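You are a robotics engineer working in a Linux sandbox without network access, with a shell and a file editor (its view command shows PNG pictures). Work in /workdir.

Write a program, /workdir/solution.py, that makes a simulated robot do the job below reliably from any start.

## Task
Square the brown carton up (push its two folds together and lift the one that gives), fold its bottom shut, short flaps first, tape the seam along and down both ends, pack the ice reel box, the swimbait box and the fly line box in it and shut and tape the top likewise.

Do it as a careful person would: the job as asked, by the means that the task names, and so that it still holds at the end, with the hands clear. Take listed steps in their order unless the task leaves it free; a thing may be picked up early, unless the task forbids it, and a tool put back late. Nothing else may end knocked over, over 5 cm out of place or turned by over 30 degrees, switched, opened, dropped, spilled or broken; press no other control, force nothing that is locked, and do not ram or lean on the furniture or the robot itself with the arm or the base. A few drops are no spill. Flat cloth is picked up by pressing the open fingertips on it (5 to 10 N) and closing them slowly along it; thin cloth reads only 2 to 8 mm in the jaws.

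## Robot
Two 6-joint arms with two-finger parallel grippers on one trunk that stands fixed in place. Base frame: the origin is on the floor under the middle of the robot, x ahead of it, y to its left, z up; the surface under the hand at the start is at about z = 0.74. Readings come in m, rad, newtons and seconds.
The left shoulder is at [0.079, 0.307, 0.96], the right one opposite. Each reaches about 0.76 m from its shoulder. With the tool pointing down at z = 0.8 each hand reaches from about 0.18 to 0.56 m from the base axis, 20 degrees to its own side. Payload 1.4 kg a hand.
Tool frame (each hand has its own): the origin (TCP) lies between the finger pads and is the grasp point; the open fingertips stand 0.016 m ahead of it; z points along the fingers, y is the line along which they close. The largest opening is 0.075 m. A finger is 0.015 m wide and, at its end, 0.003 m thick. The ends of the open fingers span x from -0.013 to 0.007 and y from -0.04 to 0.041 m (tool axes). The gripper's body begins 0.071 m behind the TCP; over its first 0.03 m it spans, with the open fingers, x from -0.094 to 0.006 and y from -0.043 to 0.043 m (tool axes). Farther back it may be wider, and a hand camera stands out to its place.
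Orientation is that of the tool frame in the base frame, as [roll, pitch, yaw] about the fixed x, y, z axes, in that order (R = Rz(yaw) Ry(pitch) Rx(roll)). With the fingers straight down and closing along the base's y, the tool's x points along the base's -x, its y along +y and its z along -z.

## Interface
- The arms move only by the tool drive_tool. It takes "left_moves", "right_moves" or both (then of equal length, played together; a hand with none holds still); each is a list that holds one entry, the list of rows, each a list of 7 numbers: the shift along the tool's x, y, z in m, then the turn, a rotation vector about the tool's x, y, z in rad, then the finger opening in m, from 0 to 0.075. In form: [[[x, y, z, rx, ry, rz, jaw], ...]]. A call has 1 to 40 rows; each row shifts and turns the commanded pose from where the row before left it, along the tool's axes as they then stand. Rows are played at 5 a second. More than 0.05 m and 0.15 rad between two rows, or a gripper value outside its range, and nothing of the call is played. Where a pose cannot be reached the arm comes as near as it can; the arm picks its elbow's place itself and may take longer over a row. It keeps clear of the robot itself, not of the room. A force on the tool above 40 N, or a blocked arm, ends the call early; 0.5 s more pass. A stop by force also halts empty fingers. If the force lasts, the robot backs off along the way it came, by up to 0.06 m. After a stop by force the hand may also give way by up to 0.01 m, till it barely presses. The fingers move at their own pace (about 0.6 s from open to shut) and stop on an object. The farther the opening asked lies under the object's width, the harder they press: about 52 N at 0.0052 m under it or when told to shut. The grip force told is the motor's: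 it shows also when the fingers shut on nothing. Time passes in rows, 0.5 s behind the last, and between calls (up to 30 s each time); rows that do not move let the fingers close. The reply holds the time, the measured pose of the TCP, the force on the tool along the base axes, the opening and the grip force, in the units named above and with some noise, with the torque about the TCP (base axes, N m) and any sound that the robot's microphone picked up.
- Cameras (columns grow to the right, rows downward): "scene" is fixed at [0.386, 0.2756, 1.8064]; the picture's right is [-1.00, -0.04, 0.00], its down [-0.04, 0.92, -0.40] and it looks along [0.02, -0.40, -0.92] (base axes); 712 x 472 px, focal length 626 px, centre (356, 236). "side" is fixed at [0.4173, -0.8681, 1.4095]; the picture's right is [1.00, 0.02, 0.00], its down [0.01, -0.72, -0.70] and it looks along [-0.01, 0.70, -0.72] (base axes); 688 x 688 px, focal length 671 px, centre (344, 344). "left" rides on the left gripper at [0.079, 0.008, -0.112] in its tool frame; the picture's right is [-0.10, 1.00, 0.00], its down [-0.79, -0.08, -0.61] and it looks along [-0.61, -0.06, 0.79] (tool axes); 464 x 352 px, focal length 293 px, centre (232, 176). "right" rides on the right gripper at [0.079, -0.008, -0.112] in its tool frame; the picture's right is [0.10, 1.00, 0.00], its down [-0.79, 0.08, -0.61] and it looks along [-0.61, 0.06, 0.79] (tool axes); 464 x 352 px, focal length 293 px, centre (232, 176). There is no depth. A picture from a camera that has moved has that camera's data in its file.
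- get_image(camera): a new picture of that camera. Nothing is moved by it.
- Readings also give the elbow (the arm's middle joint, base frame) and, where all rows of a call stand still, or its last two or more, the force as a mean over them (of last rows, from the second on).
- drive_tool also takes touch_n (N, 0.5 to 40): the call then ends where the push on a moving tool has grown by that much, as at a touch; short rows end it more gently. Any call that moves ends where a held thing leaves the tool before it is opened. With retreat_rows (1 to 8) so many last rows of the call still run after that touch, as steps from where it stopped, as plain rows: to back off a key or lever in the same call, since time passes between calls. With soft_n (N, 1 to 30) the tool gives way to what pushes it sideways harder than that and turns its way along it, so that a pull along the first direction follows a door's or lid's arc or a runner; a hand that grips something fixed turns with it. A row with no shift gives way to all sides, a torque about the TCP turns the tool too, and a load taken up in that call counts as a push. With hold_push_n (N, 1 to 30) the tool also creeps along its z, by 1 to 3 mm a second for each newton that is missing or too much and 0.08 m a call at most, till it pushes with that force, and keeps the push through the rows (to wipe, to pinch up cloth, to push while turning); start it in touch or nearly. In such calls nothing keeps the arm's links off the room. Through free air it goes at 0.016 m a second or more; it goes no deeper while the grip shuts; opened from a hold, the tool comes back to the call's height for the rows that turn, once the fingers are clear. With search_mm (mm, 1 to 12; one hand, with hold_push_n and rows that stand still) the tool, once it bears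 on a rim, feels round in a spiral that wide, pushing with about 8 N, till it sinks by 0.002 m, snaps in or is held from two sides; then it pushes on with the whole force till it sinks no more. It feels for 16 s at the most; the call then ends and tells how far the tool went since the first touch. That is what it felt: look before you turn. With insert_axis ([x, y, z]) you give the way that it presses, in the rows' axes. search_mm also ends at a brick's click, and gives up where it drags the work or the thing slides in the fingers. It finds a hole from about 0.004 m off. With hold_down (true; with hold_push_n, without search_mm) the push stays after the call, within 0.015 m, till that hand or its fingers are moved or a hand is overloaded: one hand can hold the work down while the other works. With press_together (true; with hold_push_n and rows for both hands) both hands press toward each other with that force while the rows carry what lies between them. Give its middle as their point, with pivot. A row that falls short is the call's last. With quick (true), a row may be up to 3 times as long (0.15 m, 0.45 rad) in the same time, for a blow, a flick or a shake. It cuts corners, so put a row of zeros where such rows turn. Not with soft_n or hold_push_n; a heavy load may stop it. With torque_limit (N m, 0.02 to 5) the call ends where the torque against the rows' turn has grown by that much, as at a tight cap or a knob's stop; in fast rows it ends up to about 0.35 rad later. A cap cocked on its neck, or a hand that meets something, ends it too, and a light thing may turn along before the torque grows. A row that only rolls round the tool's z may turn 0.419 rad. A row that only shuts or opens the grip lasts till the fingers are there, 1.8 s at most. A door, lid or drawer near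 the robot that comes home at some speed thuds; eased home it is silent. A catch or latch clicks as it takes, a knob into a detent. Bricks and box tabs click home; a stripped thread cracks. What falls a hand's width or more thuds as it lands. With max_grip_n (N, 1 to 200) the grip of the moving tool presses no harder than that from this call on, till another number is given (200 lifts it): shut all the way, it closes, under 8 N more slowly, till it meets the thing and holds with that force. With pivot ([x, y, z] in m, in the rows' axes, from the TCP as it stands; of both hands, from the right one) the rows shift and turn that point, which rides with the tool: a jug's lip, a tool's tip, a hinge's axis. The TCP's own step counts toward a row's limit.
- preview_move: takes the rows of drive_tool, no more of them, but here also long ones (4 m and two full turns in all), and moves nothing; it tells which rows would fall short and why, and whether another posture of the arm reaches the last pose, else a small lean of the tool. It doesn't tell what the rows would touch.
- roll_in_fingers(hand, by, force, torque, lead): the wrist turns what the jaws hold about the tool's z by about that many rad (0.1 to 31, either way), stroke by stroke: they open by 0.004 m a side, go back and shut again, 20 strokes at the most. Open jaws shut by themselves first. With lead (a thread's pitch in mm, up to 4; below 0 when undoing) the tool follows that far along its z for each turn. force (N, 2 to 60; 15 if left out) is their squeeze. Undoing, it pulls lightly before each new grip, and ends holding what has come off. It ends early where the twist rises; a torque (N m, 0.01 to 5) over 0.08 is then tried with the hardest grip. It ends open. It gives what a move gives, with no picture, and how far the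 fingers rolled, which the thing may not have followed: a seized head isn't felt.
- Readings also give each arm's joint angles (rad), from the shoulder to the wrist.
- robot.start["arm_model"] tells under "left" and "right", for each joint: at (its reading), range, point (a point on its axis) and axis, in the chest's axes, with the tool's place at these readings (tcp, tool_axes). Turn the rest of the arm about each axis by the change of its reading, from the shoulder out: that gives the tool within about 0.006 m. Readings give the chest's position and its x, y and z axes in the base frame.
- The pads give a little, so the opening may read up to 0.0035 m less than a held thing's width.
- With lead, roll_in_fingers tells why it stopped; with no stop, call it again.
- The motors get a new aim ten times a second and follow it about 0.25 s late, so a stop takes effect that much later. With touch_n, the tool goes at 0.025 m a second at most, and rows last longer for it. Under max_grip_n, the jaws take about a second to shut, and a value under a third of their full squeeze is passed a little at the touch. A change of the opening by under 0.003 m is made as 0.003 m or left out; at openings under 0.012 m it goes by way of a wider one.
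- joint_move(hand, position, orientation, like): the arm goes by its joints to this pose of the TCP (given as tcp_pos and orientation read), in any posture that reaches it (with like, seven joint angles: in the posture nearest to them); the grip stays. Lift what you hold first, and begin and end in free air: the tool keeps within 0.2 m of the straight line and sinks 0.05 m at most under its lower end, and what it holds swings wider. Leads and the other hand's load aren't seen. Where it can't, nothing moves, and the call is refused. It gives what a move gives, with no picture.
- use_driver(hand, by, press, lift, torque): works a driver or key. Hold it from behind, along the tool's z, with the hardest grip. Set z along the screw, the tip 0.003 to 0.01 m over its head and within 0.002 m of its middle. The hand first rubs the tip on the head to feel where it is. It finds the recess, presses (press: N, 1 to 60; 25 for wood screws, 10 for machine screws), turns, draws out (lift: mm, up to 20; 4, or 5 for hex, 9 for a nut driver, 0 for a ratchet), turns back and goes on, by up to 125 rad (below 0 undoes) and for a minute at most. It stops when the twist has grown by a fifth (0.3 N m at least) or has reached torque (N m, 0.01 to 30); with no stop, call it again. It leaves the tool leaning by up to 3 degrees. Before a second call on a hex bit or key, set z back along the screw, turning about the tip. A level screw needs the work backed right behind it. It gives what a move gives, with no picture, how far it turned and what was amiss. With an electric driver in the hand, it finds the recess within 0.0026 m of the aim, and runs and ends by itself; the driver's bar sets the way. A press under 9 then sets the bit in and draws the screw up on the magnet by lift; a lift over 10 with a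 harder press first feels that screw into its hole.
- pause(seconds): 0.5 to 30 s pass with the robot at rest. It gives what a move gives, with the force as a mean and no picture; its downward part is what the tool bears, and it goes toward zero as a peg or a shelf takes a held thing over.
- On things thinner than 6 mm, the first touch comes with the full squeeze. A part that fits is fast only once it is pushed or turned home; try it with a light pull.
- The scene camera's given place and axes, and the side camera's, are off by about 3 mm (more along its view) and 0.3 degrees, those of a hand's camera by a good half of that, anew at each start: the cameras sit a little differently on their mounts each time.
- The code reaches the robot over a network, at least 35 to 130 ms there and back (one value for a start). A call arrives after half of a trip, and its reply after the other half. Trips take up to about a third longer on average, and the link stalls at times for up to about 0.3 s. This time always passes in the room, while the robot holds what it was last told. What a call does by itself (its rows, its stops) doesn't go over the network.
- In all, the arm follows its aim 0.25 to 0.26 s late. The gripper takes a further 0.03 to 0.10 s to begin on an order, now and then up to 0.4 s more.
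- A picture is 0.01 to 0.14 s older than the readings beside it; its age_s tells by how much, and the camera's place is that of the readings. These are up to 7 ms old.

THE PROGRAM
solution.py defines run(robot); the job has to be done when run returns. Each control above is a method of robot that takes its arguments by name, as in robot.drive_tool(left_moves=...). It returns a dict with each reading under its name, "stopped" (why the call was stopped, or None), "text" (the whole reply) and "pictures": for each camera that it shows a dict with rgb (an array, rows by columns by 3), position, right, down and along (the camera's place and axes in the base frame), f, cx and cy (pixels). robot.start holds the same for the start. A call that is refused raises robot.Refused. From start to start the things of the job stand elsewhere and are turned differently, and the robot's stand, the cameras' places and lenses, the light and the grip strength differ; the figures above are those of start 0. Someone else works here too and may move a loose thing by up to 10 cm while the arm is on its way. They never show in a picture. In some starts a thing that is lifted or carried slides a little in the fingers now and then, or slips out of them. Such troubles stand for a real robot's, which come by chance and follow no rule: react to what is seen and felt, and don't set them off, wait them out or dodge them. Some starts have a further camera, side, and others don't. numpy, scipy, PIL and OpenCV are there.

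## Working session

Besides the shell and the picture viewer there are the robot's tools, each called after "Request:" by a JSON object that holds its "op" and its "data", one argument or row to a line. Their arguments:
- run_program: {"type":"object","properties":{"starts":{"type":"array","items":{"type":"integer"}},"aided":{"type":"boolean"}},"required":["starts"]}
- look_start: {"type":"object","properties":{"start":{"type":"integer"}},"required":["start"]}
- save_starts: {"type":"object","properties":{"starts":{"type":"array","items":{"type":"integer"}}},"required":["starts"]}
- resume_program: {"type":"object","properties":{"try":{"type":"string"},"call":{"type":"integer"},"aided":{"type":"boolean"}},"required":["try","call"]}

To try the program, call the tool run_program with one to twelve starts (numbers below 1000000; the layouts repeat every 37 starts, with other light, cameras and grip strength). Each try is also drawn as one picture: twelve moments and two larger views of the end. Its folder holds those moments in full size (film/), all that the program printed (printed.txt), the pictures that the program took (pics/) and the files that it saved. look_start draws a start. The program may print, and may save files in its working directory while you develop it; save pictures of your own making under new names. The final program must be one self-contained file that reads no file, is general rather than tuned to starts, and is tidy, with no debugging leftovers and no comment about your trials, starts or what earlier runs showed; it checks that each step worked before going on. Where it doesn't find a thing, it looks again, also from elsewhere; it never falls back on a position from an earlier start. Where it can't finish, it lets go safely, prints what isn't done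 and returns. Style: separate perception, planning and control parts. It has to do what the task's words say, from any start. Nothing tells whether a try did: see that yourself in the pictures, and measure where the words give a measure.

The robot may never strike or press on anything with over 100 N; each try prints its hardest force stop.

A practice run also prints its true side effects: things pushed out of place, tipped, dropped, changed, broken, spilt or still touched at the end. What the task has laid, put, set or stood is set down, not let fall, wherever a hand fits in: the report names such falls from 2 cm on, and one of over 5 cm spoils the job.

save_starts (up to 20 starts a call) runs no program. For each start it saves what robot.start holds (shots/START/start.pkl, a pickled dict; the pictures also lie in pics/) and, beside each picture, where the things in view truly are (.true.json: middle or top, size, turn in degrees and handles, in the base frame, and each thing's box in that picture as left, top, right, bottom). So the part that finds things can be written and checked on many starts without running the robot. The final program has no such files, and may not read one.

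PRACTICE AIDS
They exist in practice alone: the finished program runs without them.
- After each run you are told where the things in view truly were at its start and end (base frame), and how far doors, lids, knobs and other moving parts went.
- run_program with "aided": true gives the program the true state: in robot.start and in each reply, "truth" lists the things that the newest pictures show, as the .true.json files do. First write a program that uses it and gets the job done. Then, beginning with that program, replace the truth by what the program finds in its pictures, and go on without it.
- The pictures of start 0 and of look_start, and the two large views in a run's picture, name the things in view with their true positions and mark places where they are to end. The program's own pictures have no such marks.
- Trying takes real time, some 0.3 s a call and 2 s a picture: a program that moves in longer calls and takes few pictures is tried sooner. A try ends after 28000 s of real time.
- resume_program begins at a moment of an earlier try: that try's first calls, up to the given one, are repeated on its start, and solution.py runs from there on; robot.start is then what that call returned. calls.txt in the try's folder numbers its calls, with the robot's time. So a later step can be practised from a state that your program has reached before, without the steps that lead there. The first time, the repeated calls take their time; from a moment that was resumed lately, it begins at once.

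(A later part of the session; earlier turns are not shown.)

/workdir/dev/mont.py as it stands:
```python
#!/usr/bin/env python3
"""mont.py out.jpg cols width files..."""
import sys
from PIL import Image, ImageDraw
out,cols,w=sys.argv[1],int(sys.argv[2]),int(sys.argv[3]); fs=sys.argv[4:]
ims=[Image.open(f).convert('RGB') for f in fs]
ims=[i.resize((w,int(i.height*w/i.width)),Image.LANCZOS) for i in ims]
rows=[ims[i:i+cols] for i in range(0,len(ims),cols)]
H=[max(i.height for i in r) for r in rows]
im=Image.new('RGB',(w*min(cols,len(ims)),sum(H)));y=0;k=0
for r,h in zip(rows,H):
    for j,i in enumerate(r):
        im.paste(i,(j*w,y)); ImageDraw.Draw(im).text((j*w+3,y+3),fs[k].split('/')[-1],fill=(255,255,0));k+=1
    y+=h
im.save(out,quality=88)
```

View /workdir/runs/121_start247/film.png

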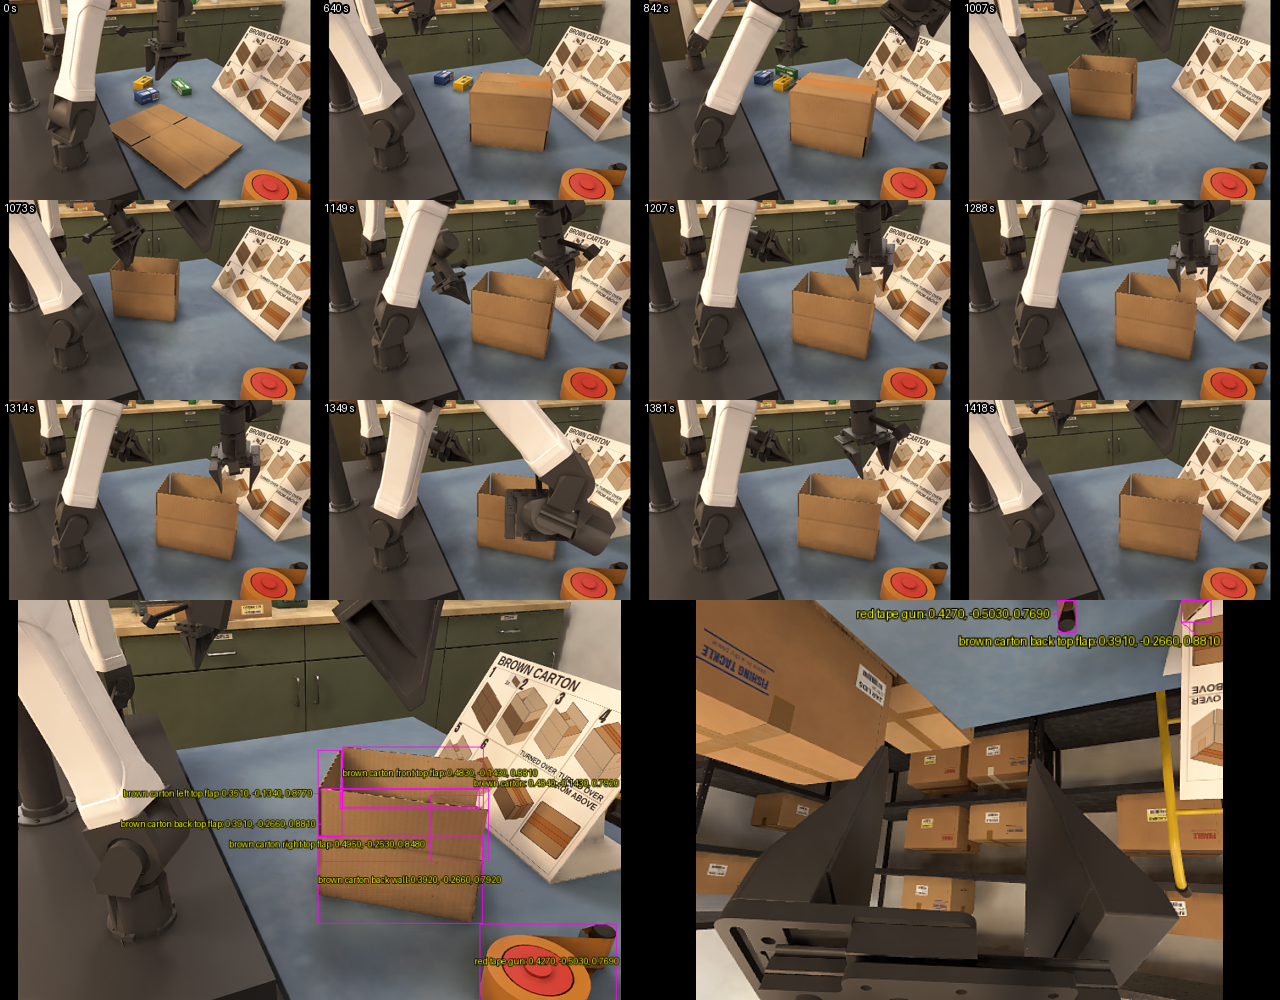

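```bash
cd /workdir/runs/121_start247 && ls pics | grep png | awk -F_ '$1>640 && $1<700' | tr '\n' ' '; sed -n 640,690p calls.txt | cut -c1-100 | tr '\n' ';'; cd /workdir; P=runs/121_start247/pics; python3 dev/mont.py v/a.jpg 3 464 $(ls $P/*_left.png $P/*_right.png | awk -F'pics/' '{split($2,a,"_"); if (a[1]>665 && a[1]<755) print $0}' | sort -t/ -k4 | head -15)
```

```text
641_scene.png 642_side.png 643_right.png 645_right.png 647_left.png 648_scene.png 649_side.png 651_left.png 652_left.png 654_left.png 656_left.png 658_left.png 660_left.png 662_left.png 663_scene.png 664_side.png 667_scene.png 668_side.png 669_left.png 676_scene.png 677_side.png 679_left.png 680_scene.png 681_side.png 683_scene.png 684_side.png 685_left.png 690_scene.png 691_side.png 692_left.png 693_scene.png 694_side.png 695_left.png 640 1048.1 s get_image;641 1057.9 s drive_tool;642 1062.0 s drive_tool;643 1062.2 s get_image;644 1062.3 s get_image;645 1062.5 s get_image;646 1064.7 s drive_tool;647 1066.5 s drive_tool;648 1069.0 s drive_tool;649 1069.8 s drive_tool;650 1071.3 s drive_tool;651 1072.7 s drive_tool;652 1072.8 s get_image;653 1073.0 s get_image;654 1076.6 s drive_tool;655 1076.7 s get_image;656 1076.9 s get_image;657 1077.0 s get_image;658 1082.8 s drive_tool;659 1083.0 s get_image;660 1083.1 s get_image;661 1083.3 s get_image;662 1084.8 s drive_tool;663 1088.2 s drive_tool;664 1089.3 s drive_tool;665 1095.7 s drive_tool;666 1095.8 s get_image;667 1096.0 s get_image;668 1096.2 s get_image;669 1096.5 s get_image;670 1096.6 s get_image;671 1096.8 s get_image;672 1098.0 s drive_tool;673 1100.3 s drive_tool;674 1103.2 s drive_tool;675 1104.6 s drive_tool;676 1107.3 s drive_tool;677 1107.4 s get_image;678 1113.7 s drive_tool;679 1113.8 s get_image;680 1114.0 s get_image;681 1114.1 s get_image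;682 1116.1 s drive_tool;683 1118.0 s drive_tool;684 1122.1 s drive_tool;685 1123.0 s drive_tool;686 1124.4 s drive_tool;687 1125.7 s drive_tool;688 1125.8 s get_image;689 1126.0 s get_image;690 1130.4 s drive_tool;
```

View /workdir/v/a.jpg

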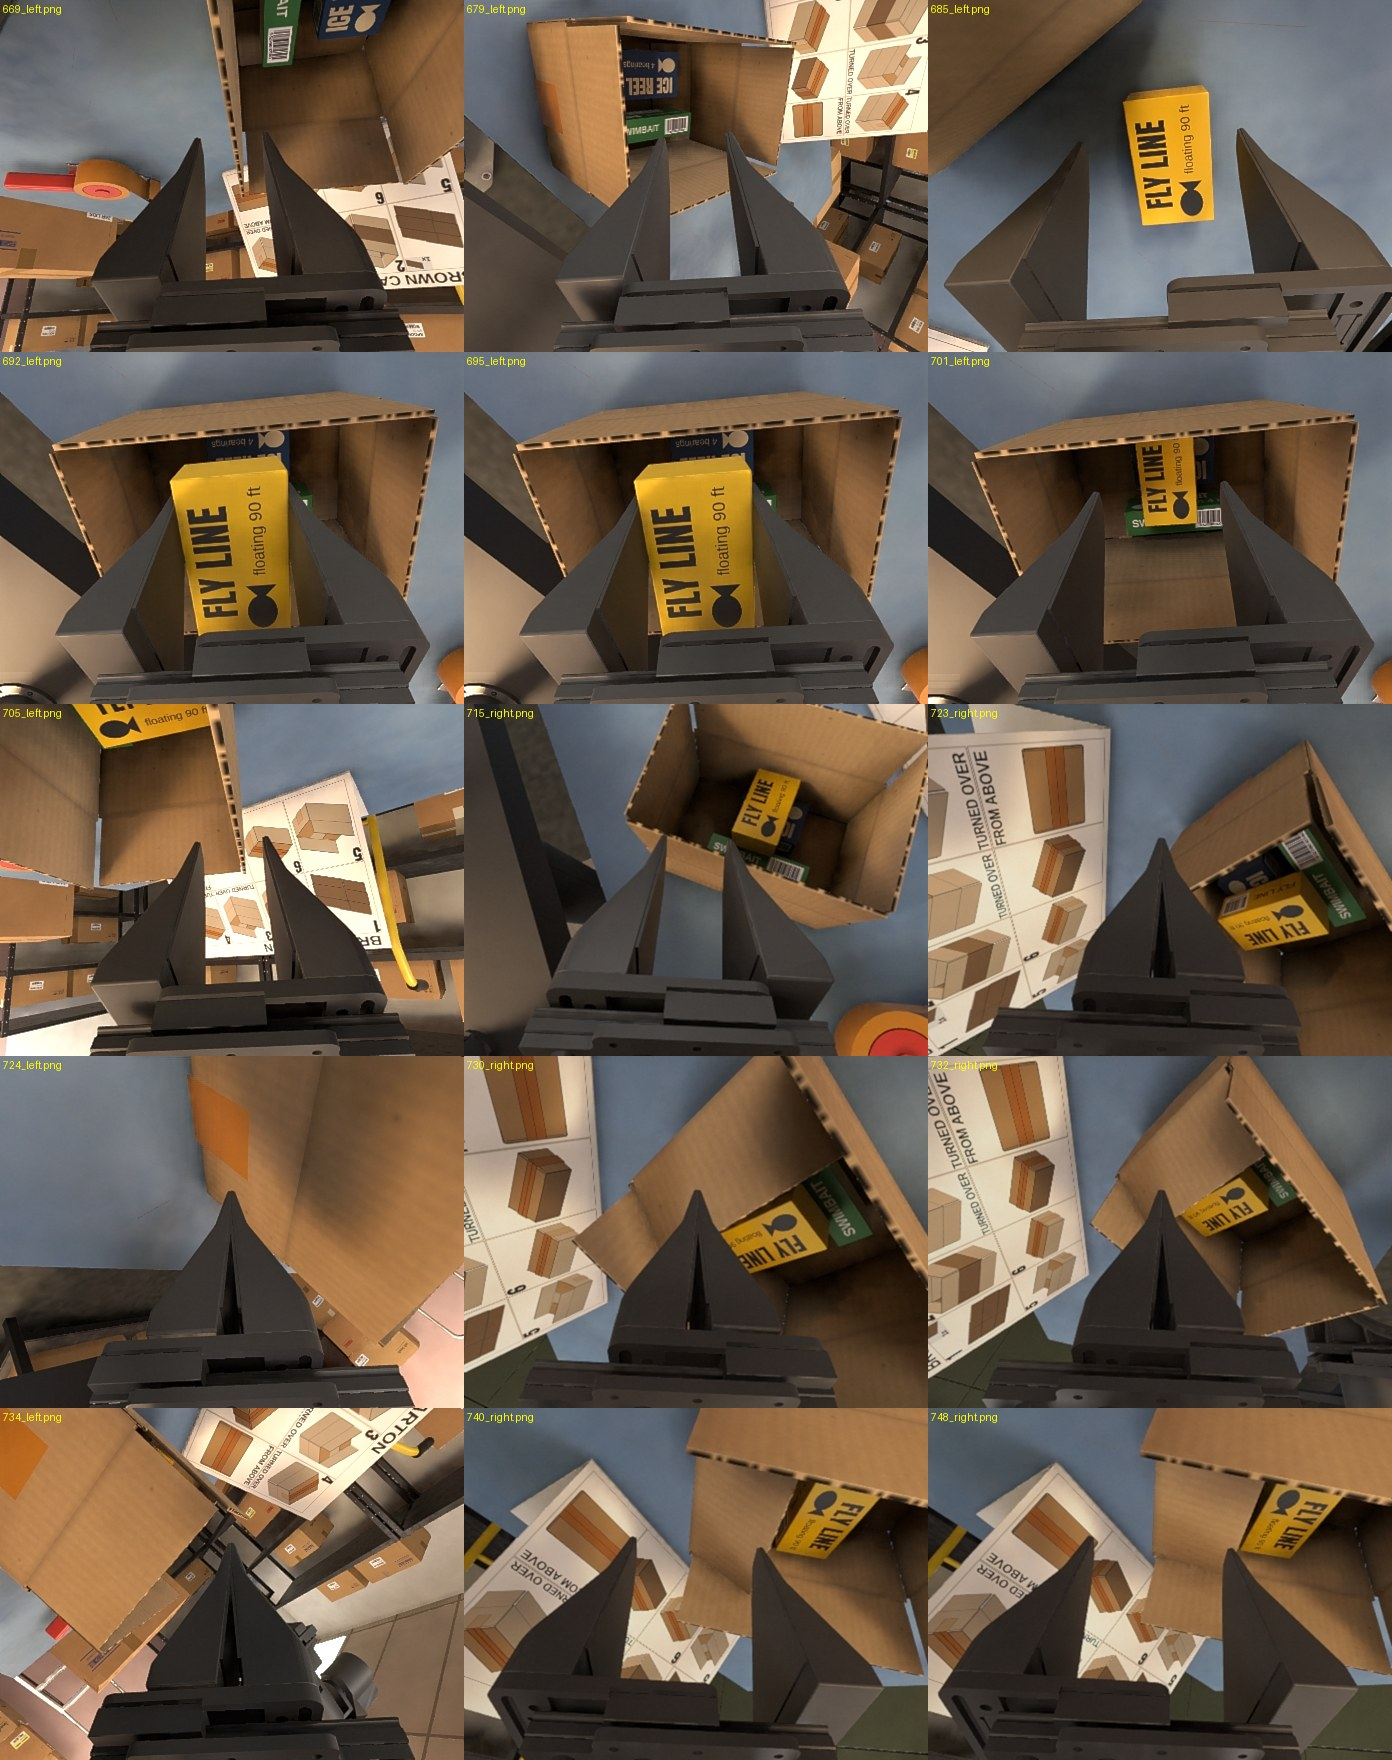

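```bash
cd /workdir; P=runs/121_start247/pics; python3 dev/mont.py v/a.jpg 3 464 $P/750_right.png $P/752_left.png $P/758_right.png $P/766_right.png $P/768_right.png $P/770_left.png $P/859_right.png $P/861_left.png $P/877_right.png; python3 dev/mont.py v/b.jpg 4 400 $P/6[0-6]*_left.png; ls $P/6[0-6]*_left.png; cat src/44_plan_flaps.py
```

```text
runs/121_start247/pics/602_left.png
runs/121_start247/pics/605_left.png
runs/121_start247/pics/611_left.png
runs/121_start247/pics/615_left.png
runs/121_start247/pics/626_left.png
runs/121_start247/pics/632_left.png
runs/121_start247/pics/647_left.png
runs/121_start247/pics/651_left.png
runs/121_start247/pics/652_left.png
runs/121_start247/pics/654_left.png
runs/121_start247/pics/656_left.png
runs/121_start247/pics/658_left.png
runs/121_start247/pics/660_left.png
runs/121_start247/pics/662_left.png
runs/121_start247/pics/669_left.png
# ----------------------------------------------------------------------------------------------
# Planning: folding flaps. The carton is light and slides, so flaps are pressed from above or pinched
# ----------------------------------------------------------------------------------------------

TIP_HEEL, TIP_TOE, SLANT = vec(-0.013, 0, 0.016), vec(0.007, 0, 0.016), vec(-0.034, 0, -0.015)
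PINCH_OPENING, STRADDLE = 0.03, 0.06
CREASE_MOMENT, SQUEEZE = 1.9, 5
BENDS, TUCK, SPRINGS_TO = vec(100, 100, 83, 83) * DEG, 52 * DEG, 0.58
BENT, FOLDED, CREASED = 35 * DEG, 48 * DEG, 82 * DEG


def both_fingers(opening):
    finger = FINGER_BALLS + (0, opening / 2, 0, 0)
    return np.vstack([finger, finger * (1, -1, 1, 1)])


def pinches(carton, flaps=range(4)):
    """Tool poses in the carton's frame that pinch an upper flap, poses clear of it to come from, and their worth."""
    turn, camera, along, depth, rising = grid(np.arange(-70, 71, 10) * DEG, vec(-1, 1), np.linspace(-1, 1, 7),
                                              vec(0, 0.012), vec(0, 1))
    axes = tool_axes(swung(-X, Y, turn), camera[:, None] * swung(Y, X, turn))
    fingers = both_fingers(PINCH_OPENING)
    alone, grips, hovers, scores = at(carton, pose()), [], [], []
    for index in flaps:
        board = carton.solids[3 * index + 1]
        spots = depth[:, None] * X + along[:, None] * (board.half[1] - 0.022) * Y
        back = unit(1.5 * rising[:, None] * X - axes[:, :, 2])
        ways = board.frame @ placed(TIP, axes, spots + np.arange(0, 0.101, 0.01)[:, None, None] * back)
        clear = clearance(moved_balls(ways, fingers), [alone.hull()]) > 0.012
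        room = np.minimum(clearance(moved_balls(ways[:6], fingers), alone.without_flap(index)).min(axis=0),
                          clearance(moved_balls(ways[0], PALM_BALLS), alone.blocks()))
        grips.append(ways[0])
        hovers.append(ways[clear.argmax(axis=0), np.arange(len(axes))])
        scores.append(clear[-1] * np.minimum(PER_METRE * room + 0.05, AMPLE) - 0.03 * np.abs(along) - 2 * depth)
    grips, hovers, scores = map(np.concatenate, (grips, hovers, scores))
    return grips[scores > 0.1], hovers[scores > 0.1], scores[scores > 0.1]


def pinch_worths(scene, hand, grips, hovers, score):
    """The worth of coming to each of these grips."""
    halfway = shifted(grips, (hovers - grips)[:, :3, 3] / 2)
    return worth(hand, [grips, halfway, hovers], PINCH_OPENING, scene.blocks(CARTON) + [TABLE_BLOCK], score=score)


def flatness(angle):
    """From 0 for an upright flap to 1 for one that is flat enough to be pressed from above."""
    return np.clip(angle / (50 * DEG), 0, 1)


def on_flap(side, angle, axes, along, hooked):
    """The pose that sets the shut fingertips on a flap's face or, hooked, their slanted back on its free edge."""
    out, face = swung(Z, -side, angle), swung(side, Z, angle)
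    nearer = -np.sign(axes[..., 1] @ (face + Z))[..., None] * Y
    point = np.where(hooked[..., None], SLANT + 0.010 * nearer + 0.4 * flatness(angle) * (TIP_HEEL - SLANT), TIP)
    spot = crease(side) + np.where(hooked, FLAP, FLAP - 0.024)[..., None] * out + along[..., None] * cross(Z, side)
    sunk = np.max([dot(point - corner - 0.003 * nearer, face @ axes) for corner in (TIP_HEEL, TIP_TOE)], axis=0)
    return placed(point, axes, spot + (BOARD / 2 + np.maximum(sunk, 0))[..., None] * face)


class Clasp:
    """A hand's way to a hold on the carton, its opening on that way, and to what it then shuts, how hard."""

    def __init__(self, hand, tools, astride=False):
        self.hand, self.tools = hand, np.asarray(tools)
        self.opening, self.shut, self.force = (STRADDLE, 0.026, 15) if astride else (PINCH_OPENING, 0, 200)


def plan_straddle(scene, index):
    """The worth and the way down astride an end wall, with one finger outside it and the other on its folded flap."""
    carton, side = scene.carton, SIDES[index]
    seat, across = carton.seat(index), cross(Z, side)
    tilt, camera, along = grid(np.arange(-45, 46, 3) * DEG, vec(-1, 1), np.arange(-0.03, 0.031, 0.01))
    axes = tool_axes(swung(-Z, across, tilt), camera[:, None] * across)
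    spots = crease(side) - 0.015 * side + along[:, None] * across
    over, high, low = (seat @ placed(TIP, axes, spots + height * Z) for height in (0.095, 0.05, -0.037))
    beside = [block for k in LONGS for block in carton.blocks()[3 * k:3 * k + 2]] + scene.blocks(CARTON)
    ways, scores = [], []
    for hand in HANDS:
        outward = cross(unit((seat[:3, 3] - ARM_BASE[hand]) * (1, 1, 0)), Z)
        ways.append(np.array([placed(TIP, rot(18 * DEG * outward) @ over[:, :3, :3], apply(over, TIP)), high, low]))
        scores.append(worth(hand, ways[-1], STRADDLE, beside) - np.abs(along))
    hand, k = best(np.array(scores), "crease a short flap")
    return scores[hand][k], Clasp(HANDS[hand], ways[hand][:, k], astride=True)


def plan_tuck(scene):
    """The worth, clasps on the first short flap and on a long one, and both hands' ways from there.

    A leaning carton folds flat under a push from its ends. So the hands set the walls square and bend the short
    flap in between the long ones, where it keeps the walls so. The last poses are clear of the carton.
    """
    carton = scene.carton
    square = carton.changed(lean=-0.15 * carton.lean)
    bends = np.maximum(vec(0, 0.25, 0.5, 0.75, 1, 0.8, SPRINGS_TO) * TUCK, carton.upper[0])
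    stages = [carton, carton.changed(lean=0.4 * carton.lean)] + [square.folded([0], bend) for bend in bends]

    def candidates(hand, index):
        grips, hovers, fits = pinches(carton, [index])
        rides = [stage.blocks()[3 * index + 1].frame @ inverse(carton.solids[3 * index + 1].frame) for stage in stages]
        score = pinch_worths(scene, hand, rides[0] @ grips, rides[0] @ hovers, fits)
        for ride, stage in zip(rides[2::2], stages[2::2]):
            blocks = scene.blocks(CARTON) + stage.without_flap(index)
            score = worth(hand, [ride @ grips], 0.012, blocks, slack=0.002, score=score)
        tools = np.array([rides[0] @ hovers] + [ride @ grips for ride in rides] + [rides[-1] @ hovers])
        blocks = scene.blocks(CARTON) + stages[-1].blocks()
        return tools, worth(hand, tools[-1:], PINCH_OPENING, blocks, slack=0.004, score=score)

    def tuck(choice):
        hand, long_flap = choice
        tools, scores = {}, {}
        for each, index in ((hand, 0), (OTHER[hand], long_flap)):
            tools[each], scores[each] = candidates(each, index)
        picks, score = best_pair({each: ways[::2] for each, ways in tools.items()}, scores,
                                 dict.fromkeys(HANDS, PINCH_OPENING), "set the walls square")
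        ways = {each: tools[each][:, picks[each]] for each in tools}
        clasps = [Clasp(each, way[:2]) for each, way in ways.items()]
        return score, clasps, {each: way[2:] for each, way in ways.items()}

    return best_plan(tuck, itertools.product(HANDS, LONGS))


def backings(scene, index, hand):
    """Candidate ways that set the shut fingertips on the middle of a wall, just under its flap; and their worth."""
    carton, side, axes = scene.carton, SIDES[index], attitudes(range(20, 91, 10), 20)
    axes = axes[-axes[:, :, 2] @ side > 0.35]
    tools = shifted(on_flap(side, 0, axes, np.zeros(len(axes)), np.zeros(len(axes), bool)), -0.068 * Z)
    ways = carton.seat(index) @ np.array([shifted(tools, 0.03 * side), tools])
    body = clearance(arm_balls(hand, ways[1], 0)[:, FINGERS.stop:], [carton.hull()])
    return ways, worth(hand, ways, 0, scene.blocks(CARTON) + [TABLE_BLOCK], score=PER_METRE * body)


def folding_forces(outward, length, angles, tools, hooked):
    """The forces that bend a crease of this length, square to the finger's slant or to the flap, whichever touch."""
    slant = tools[:, :3, :3] @ (SLANT - TIP_HEEL)
    slope = np.arctan2(slant[:, 2], -slant @ outward) if hooked else SHUT
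    on_edge = np.clip((SHUT - angles - slope) / (15 * DEG) + 0.5, 0, 1) * hooked
    lean = np.minimum(slope, SHUT - angles)
    lever = (FLAP - 0.024 * (1 - on_edge)) * np.sin(lean + angles)
    return -(CREASE_MOMENT * length * (1 + 0.25 * angles) / lever)[:, None] * swung(Z, outward, lean)


def fold_with(scene, index, hand):
    """One hand pushes a flap over while the other backs the wall opposite.

    Gives the worth, both strokes, and the free poses that the hands come from and leave to.
    """
    carton, side, holder = scene.carton, SIDES[index], OTHER[hand]
    seat, axes = carton.seat(index), attitudes(range(10, 81, 10), 20)
    back = axes @ (SLANT - TIP_HEEL)
    hooks, pushes = (back[:, 2] > 0.014) & (-back @ side > 0.02), (-axes[:, :, 2] @ side > 0.3) & (index in SHORTS)
    pick, along, rise = grid(np.flatnonzero(hooks | pushes), vec(-0.14, 0, 0.14) * span(side), vec(0, 30) * DEG)

    def way(angles, k=slice(None)):
        turns = [rot(rise[k][..., None] * np.clip(angle / DEG - 40, 0, 50) / 50 * cross(side, Z)) for angle in angles]
        return seat @ np.array([on_flap(side, angle, turn @ axes[pick[k]], along[k], ~pushes[pick[k]])
                                for angle, turn in zip(angles, turns)])

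    def clear_of(angle, k=slice(None)):
        outward = 0.03 * seat[:3, :3] @ side + 0.06 * np.sin(angle) * Z
        return shifted(way([angle], k)[0], np.where(pushes[pick[k], None], outward, 0.04 * Z))

    first, last = carton.upper[index], BENDS[index]
    angles = np.linspace(first, last, 5)
    folding = np.concatenate([[clear_of(first), clear_of(SPRINGS_TO * last)], way(angles)])
    others = [block for block in carton.without_flap(index) if block.frame[2, 3] > seat[2, 3] - 0.01]
    score = worth(hand, folding, 0, scene.blocks(CARTON) + others, slack=0.002)
    for tool, angle in zip(folding[2:], angles):
        body = arm_balls(hand, tool[score > 0], 0)[:, PALM.start:]
        score[score > 0] = np.minimum(score[score > 0], PER_METRE * clearance(body, moved(seat, [flap(side, angle)])))
    backing, hold = backings(scene, index ^ 1, holder)
    picks, score = best_pair({hand: folding, holder: backing[[0, 0] + [1] * len(angles)]},
                             {hand: score - np.abs(along) / 2 - rise / 50, holder: hold},
                             dict.fromkeys(HANDS, 0), "fold a flap", count=70)
    angles = np.append(first, np.linspace(first, last, 13))
    tools = way(angles, picks[hand])
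    forces = folding_forces(seat[:3, :3] @ side, span(side), angles, tools, not pushes[pick[picks[hand]]])
    forces[0] = 0
    (comes, leaves), (hover, back) = folding[:2, picks[hand]], backing[:, picks[holder]]
    strokes = Stroke(hand, tools, forces), Stroke(holder, [back] * len(angles), -forces * (1, 1, 0))
    return score, strokes, {hand: comes, holder: hover}, {hand: leaves, holder: hover}


def plan_fold(scene, index):
    """A flap opposite that is bent in already gives way where the hand brushes it."""
    if BENT < scene.carton.upper[index ^ 1] < TUCK:
        scene = scene.having(scene.carton.folded([index ^ 1], TUCK))
    return best_plan(functools.partial(fold_with, scene, index), HANDS)
```

View /workdir/v/a.jpg

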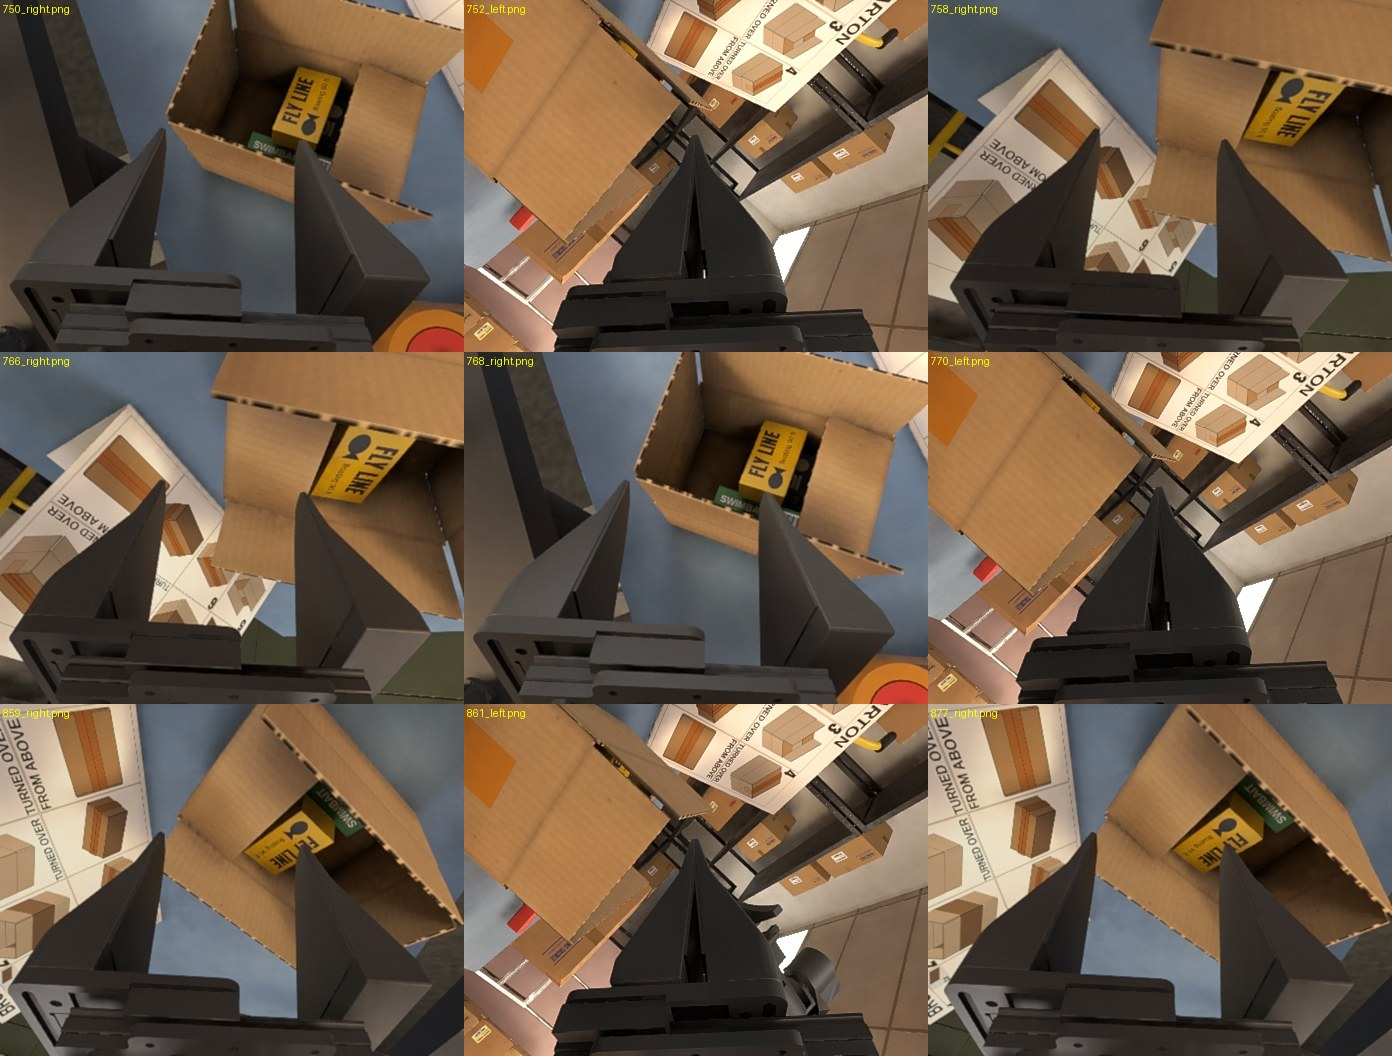

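```bash
cd /workdir; grep -n "ITEMS = " -A6 src/22_shapes.py; cat src/45_plan_carry.py; cat src/49_plan_places.py
```

```text
14:ITEMS = {"ice reel box": ("blue", (0.085, 0.056, 0.04)),
15-         "fly line box": ("yellow", (0.09, 0.052, 0.035)),
16-         "swimbait box": ("green", (0.125, 0.045, 0.03))}
17-HANDLE, ROLL, ROLLER = vec(-0.091, -0.017, 0), vec(0.036, 0.0085, 0), vec(0.1415, -0.0505, 0)
18-ROLL_RADIUS, ROLLER_RADIUS, GUN_WIDTH, GUN_WEIGHT, GUN_WEIGHT_POINT = 0.054, 0.012, 0.058, 4.0, vec(0.02, 0, 0)
19-GUN_ON_HUB = rot(-4 * DEG * Y) @ rot(np.pi * X)
20-GUN_ON_EDGE = [rot(over * SHUT * X) @ rot(pitch * DEG * Z) for over, pitch in ((-1, -21), (-1, 27), (-1, 47), (1, 7))]
# ----------------------------------------------------------------------------------------------
# Planning: moving and turning the squared carton
# ----------------------------------------------------------------------------------------------

def carry_way(thing, goal, lift):
    """Poses from where a thing is to a goal, a little over the table all the way. It rolls about a level axis."""
    shares, tipping = np.linspace(0, 1, 9), cross(goal[2, :3], thing.frame[2, :3])
    roll = unit(tipping + 1e-9) * np.arccos(np.clip(goal[2, :3] @ thing.frame[2, :3], -1, 1))
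    way = between(thing.frame, goal @ pose(axes=rot(-roll)), shares) @ pose(axes=rot(shares[:, None] * roll))
    return shifted(thing.resting(way), lift * Z)


def way_room(scene, carton, ways):
    """How far the carton stays from other things and from the robot's body, on one way or on each of several."""
    points = apply(ways, at(carton, pose()).hull().rim(0, 0.04))
    return clearance(with_radii(points, np.zeros(points.shape[-2])), scene.blocks(CARTON) + TRUNK).min(axis=0)


def sliding_ways(_hand, carton, grips, goal):
    """For each grip, the carton's way along the table."""
    return np.repeat(carry_way(carton, goal, 0.002)[:, None], len(grips), axis=1)


def swinging_ways(hand, carton, grips, goal, lift=0.04):
    """For each grip, a way through the air on which the arm's joints turn evenly."""
    ends = [arm_posture(hand, shifted(frame, lift * Z) @ grips)[0] for frame in (carton.frame, goal)]
    ways = arm_forward(hand, np.linspace(*ends, 17))[0] @ inverse(grips)
    return shifted(carton.resting(ways), lift * Z)


def plan_pinch(scene, goals, ways_to=sliding_ways):
    """The worth, the hand, its grip on an upper flap, where it comes from, and the carton's way to one of the goals.

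    The first goals are preferred.
    """
    carton, plans = scene.carton, []
    all_grips, all_hovers, fits = pinches(carton)
    hull, leeway = at(carton, pose()).hull(), max(0.01 - way_room(scene, carton, carton.frame[None]), 0)
    for hand in HANDS:
        first = pinch_worths(scene, hand, carton.frame @ all_grips, carton.frame @ all_hovers, fits)
        good = np.argsort(-first)[:min(np.sum(first > LEAST), 400)]
        for rank, goal in enumerate(goals if len(good) else ()):
            ends = pinch_worths(scene, hand, goal @ all_grips[good], goal @ all_hovers[good], first[good])
            order = np.argsort(-ends)[:40]
            grips, hovers = all_grips[good[order]], all_hovers[good[order]]
            ways = ways_to(hand, carton, grips, goal)
            links = arm_balls(hand, ways @ grips, 0)[..., LINKS, :]
            from_links = (hull.distance(apply(inverse(ways), links[..., :3])) - links[..., 3]).min(axis=(0, 2))
            room = np.minimum(way_room(scene, carton, ways[::2]) + leeway, from_links - 0.004)
            score = worth(hand, ways[::2] @ grips, 0.01, scene.blocks(CARTON) + [TABLE_BLOCK],
                          score=np.minimum(ends[order], PER_METRE * room))
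            k = score.argmax()
            plans.append((score[k] - 0.002 * rank, hand, grips[k], hovers[k], np.concatenate([ways[:, k], goal[None]])))
    return plans[best(vec(0, *[plan[0] for plan in plans]), "move the carton") - 1]


class Pads:
    """Candidate poses that set a pad of the open hand on a wall, so near its edge that the other finger is beyond it.

    The carton hangs between two pads as from a stiff hinge. They take it by the corner that stays uppermost
    in a roll, and turn with it only till it would tip by itself.
    """

    SHARES = np.clip(np.arange(-1, 10) / 8, 0, 1)

    def __init__(self, scene, hand, side, up):
        carton = scene.carton
        round_about, tilt, finger = grid(np.arange(0, 360, 10) * DEG, np.arange(25, 51, 5) * DEG, vec(-1, 1))
        inward = swung(cross(Z, side), Z, round_about)
        along, closing = swung(inward, -side, tilt), finger[:, None] * swung(-side, -inward, tilt)
        spot = side * OUTSIDE / 2 + np.sign(np.round(carton.frame[2, :3] + up)) * (OUTSIDE / 2 - 0.021)
        slips = np.interp(self.SHARES, (0, 0.1, 0.65, 1), (0, 0.1, 0.1, 0.45)) * SHUT
        self.hand, self.side, self.blocks = hand, side, scene.blocks(CARTON) + [TABLE_BLOCK]
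        self.points = PAD_EDGE * np.where(finger[:, None] > 0, 1, (1, -1, 1))
        grips = placed(self.points, tool_axes(along, cross(closing, along)), spot)
        grips = [turned(grips, slip * cross(carton.frame[2, :3], up), spot) for slip in slips]
        self.grips = carton.seats[int(side[0] < 0)] @ np.array(grips)
        self.besides = shifted(self.grips[[0, -1]], 0.012 * side)
        self.hovers = self.besides @ pose(-0.03 * Z)
        fits = clearance(moved_balls(self.besides, both_fingers(OPEN)), carton.solids).min(axis=0) > 0.007
        self.score = worth(hand, [carton.frame @ self.hovers[0]], OPEN, self.blocks + [carton.hull()],
                           score=AMPLE * fits)

    def tools(self, way):
        """The candidates' poses as they come to the wall, carry the carton along a way and leave."""
        coming, leaving = ([way[end] @ poses[end] for poses in (self.hovers, self.besides, self.grips)]
                           for end in (0, -1))
        return np.array([*coming, *way[:, None] @ self.grips, *leaving[::-1]])

    def worths(self, way):
        tools = [*(way[:, None] @ shifted(self.grips, -0.012 * self.side))[1::2], way[-1] @ self.hovers[1]]
        return worth(self.hand, tools, OPEN, self.blocks, score=self.score)

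    def stroke(self, way, index):
        forces = np.pad(-SQUEEZE * way[:, :3, :3] @ self.side, ((3, 3), (0, 0)))
        return Stroke(self.hand, self.tools(way)[:, index], forces, self.points[index])


def plan_squeeze(scene, goals):
    """The worth, the strokes and the goal of a move of the carton between both hands, which hold its end walls."""
    carton = scene.carton
    pair = {hand: Pads(scene, hand, X * SIDE[hand] * np.sign(carton.frame[1, 0]), goals[0][2, :3]) for hand in HANDS}

    def carry(rank):
        way = np.concatenate([carton.frame[None], carry_way(carton, goals[rank], 0.008), goals[rank][None]])
        room = PER_METRE * way_room(scene, carton, way[2:])
        picks, score = best_pair({hand: pads.tools(way)[4:13:4] for hand, pads in pair.items()},
                                 {hand: np.minimum(pads.worths(way), room) for hand, pads in pair.items()},
                                 dict.fromkeys(HANDS, OPEN), "take the carton between them", count=20)
        return score - 0.002 * rank, [pair[hand].stroke(way, picks[hand]) for hand in HANDS], goals[rank]

    return best_plan(carry, range(len(goals)))


# ----------------------------------------------------------------------------------------------
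# Planning: the places on the table at which both arms can do each part of the work
# ----------------------------------------------------------------------------------------------

SQUARING_PLACE = upright(vec(0.41, -0.06, TABLE), -105 * DEG)
LYING_PLACE = upright(vec(0.425, -0.11, TABLE), -113 * DEG)
TAPING_PLACE = upright(vec(0.425, -0.19, TABLE), -45 * DEG)
ROLLING_PLACE = upright(vec(0.425, -0.09, TABLE), -95 * DEG)
PACKING_PLACE = upright(vec(0.335, 0.075, TABLE), -44 * DEG)
WORK_AREA = Block(pose((0.36, -0.18, TABLE)), (0.44, 0.66, 0.2))


def around(place, shift, turn):
    """Places near one, the nearest first."""
    steps = np.linspace(-1, 1, 9)
    x, y, yaw = grid(shift * steps, shift * steps, turn * steps[::2])
    order = np.argsort(np.hypot(x, y) + 0.15 * np.abs(yaw), kind="stable")
    return shifted(place @ upright(vec(0, 0, 0), yaw), np.column_stack([x, y, 0 * x]))[order]


def free_places(scene, carton, places, attitude=np.eye(3), room=0.025, overhang=0.015):
    """The carton's poses at those places where it has the table under it and keeps clear of other things."""
    frames = carton.resting(places @ pose(axes=attitude))
    rim = apply(frames, at(carton, pose()).hull().rim(0, 0.03))
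    rooms = clearance(with_radii(rim, np.zeros(rim.shape[1])), scene.blocks(CARTON) + TRUNK)
    free = rooms > np.clip(rooms.max() - 0.003, 0, room)
    support = scene.inland(rim).min(axis=1) + overhang
    return some(frames[free & (support > min(0, support[free].max(initial=-0.03) - 0.01))], "for the carton")


def either_way(frames):
    """Each pose and its half turn about the vertical."""
    return np.array([frame @ upright(vec(0, 0, 0), turn) for frame in frames for turn in (0, np.pi)])


def around_right(place, shift, turn, rate):
    """Places near one; the nearer to the robot they are, the more they are turned for the right arm's sake."""
    places = around(place, shift, turn)
    return places @ upright(vec(0, 0, 0), -rate * np.maximum(place[0, 3] - places[:, 0, 3], 0))


def taping_places(scene):
    return free_places(scene.without(*ITEMS), Carton(0), around_right(TAPING_PLACE, 0.06, 10 * DEG, 4))


def gun_is_in_the_way(scene):
    return gap(taping_places(scene)[0], taping_places(scene.without(GUN))[0])[0] > 0.01


def packing_places(scene):
    return free_places(scene, Carton(0, lower=[SHUT] * 4), around(PACKING_PLACE, 0.08, 20 * DEG), room=0.012,
                       overhang=0.064)


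def needed_room(scene, squaring_place):
    """The blocks of air that the carton and the hands will take up."""
    blocks = [WORK_AREA, Block(packing_places(scene.without(*ITEMS))[0], (0.26, 0.19, 0.3))]
    if scene.carton.is_flat():
        sweep = between(scene.carton.place() @ FLAT_MIDDLE, squaring_place @ FLAT_MIDDLE, np.linspace(0, 1, 6))
        blocks += [Block(frame, np.add(FLAT_SIZE, 0.04)) for frame in sweep]
    return blocks


def intrusion(box, blocks):
    return -min(block.distance(apply(box.frame, box.solids[0].rim(0, 0.02))).min() for block in blocks)


def is_handy(scene, name):
    """Whether the left hand can well take a box with the open carton at its packing place, or a little nearer."""
    place = packing_places(scene.without(*ITEMS))[0]
    nearer = 0.02 * unit((scene.things[name].frame - place)[:3, 3] * (1, 1, 0))
    later = scene.having(Carton(0, lower=[SHUT] * 4, frame=shifted(place, nearer)))
    return np.any(picks(later, name, "left")[1] > 3 * LEAST)


def handy_spots(scene, name, keep_free):
    """Poses for a box outside some blocks, at which it will be handy for packing."""
    box = scene.things[name]
    spots = (spot for spot in parking_spots(scene, name, keep_free, 360)[::5]
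             if is_handy(scene.having(at(box, spot)), name))
    return list(itertools.islice(spots, 16))


def plan_clearing(scene, name, keep_free):
    """The box that keeps another from being drawn nearer, and the hand, the grip and the goal that set it aside."""
    box, others = scene.things[name], [other for other in ITEMS if other in scene.things and other != name]
    goal = plan_hook(scene.without(*others), name)[1]
    way = [Block(frame, 2 * box.solids[0].half + 0.06) for frame in between(box.frame, goal, np.linspace(0, 1, 4))]
    other = max(some(others, f"to draw the {name} to"), key=lambda other: intrusion(scene.things[other], way))
    return other, *plan_transfer(scene, other, handy_spots(scene, other, keep_free + way))


def best_place(scene, places, planner):
    """Of the carton's present pose and some places spread widely, the one that suits a piece of work best."""
    frames = [scene.carton.frame, *scene.carton.resting(places[::len(places) // 20 + 1])]
    worths = vec(*[planned_worth(planner, scene.having(at(scene.carton, frame))) for frame in frames])
    return frames[np.argmax(np.minimum(worths, 0.16) - 0.3 * gap(np.array(frames), frames[0])[0])]


def rolling_places(scene):
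    """Poses for a carton that stands on its open end, from which it can be rolled onto its side."""
    return free_places(scene, scene.carton, around(ROLLING_PLACE, 0.04, 8 * DEG), rot(np.pi * X), room=0.012)


def lying_places(scene):
    """Poses for a lying carton, with the end at work toward the robot, at which the right hand can take a flap."""
    places = around_right(LYING_PLACE, 0.072, 4 * DEG, 2.5)
    return free_places(scene, scene.carton, places, rot(SHUT * X), room=0.008, overhang=0.06)


def plan_lay_down(scene):
    return plan_squeeze(scene, lying_places(scene)[:30:5])


def plan_stand_up(scene, places):
    """The pinch that stands a lying carton on its far end, at the first of these places if it can."""
    goals = either_way(np.concatenate([places[:1], places[3:20:8], places[40::40]]))
    return plan_pinch(scene, [scene.carton.resting(goal) for goal in goals], swinging_ways)


def squaring_worths(scene, places):
    """How good these places are for squaring the carton: in reach, on the table and clear of the other things."""
    room, support = flat_room(scene, places)
    return np.min([Squaring(places, FLAT).worth(scene.blocks(CARTON)), 20 * room, 10 * support + 0.1], axis=0)


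def stand_up_worth(scene, place):
    return planned_worth(plan_stand_up, scene.having(Carton(0, frame=lying(place, SHUT))), taping_places(scene))


def plan_squaring_place(scene):
    """Where to square the carton, so that it is also handy for standing it up; and the worth of that place."""
    places = around(SQUARING_PLACE, 0.06, 8 * DEG)
    score = squaring_worths(scene, places)
    distance, angle = gap(places, SQUARING_PLACE)
    plans = []
    for index in np.argsort(distance + 0.15 * angle - np.minimum(score, 0.22))[:12]:
        plans.append((places[index], min(score[index], stand_up_worth(scene, places[index]) + 0.02)))
        if plans[-1][1] > 0.2:
            break
    return max(plans, key=lambda plan: plan[1])
```

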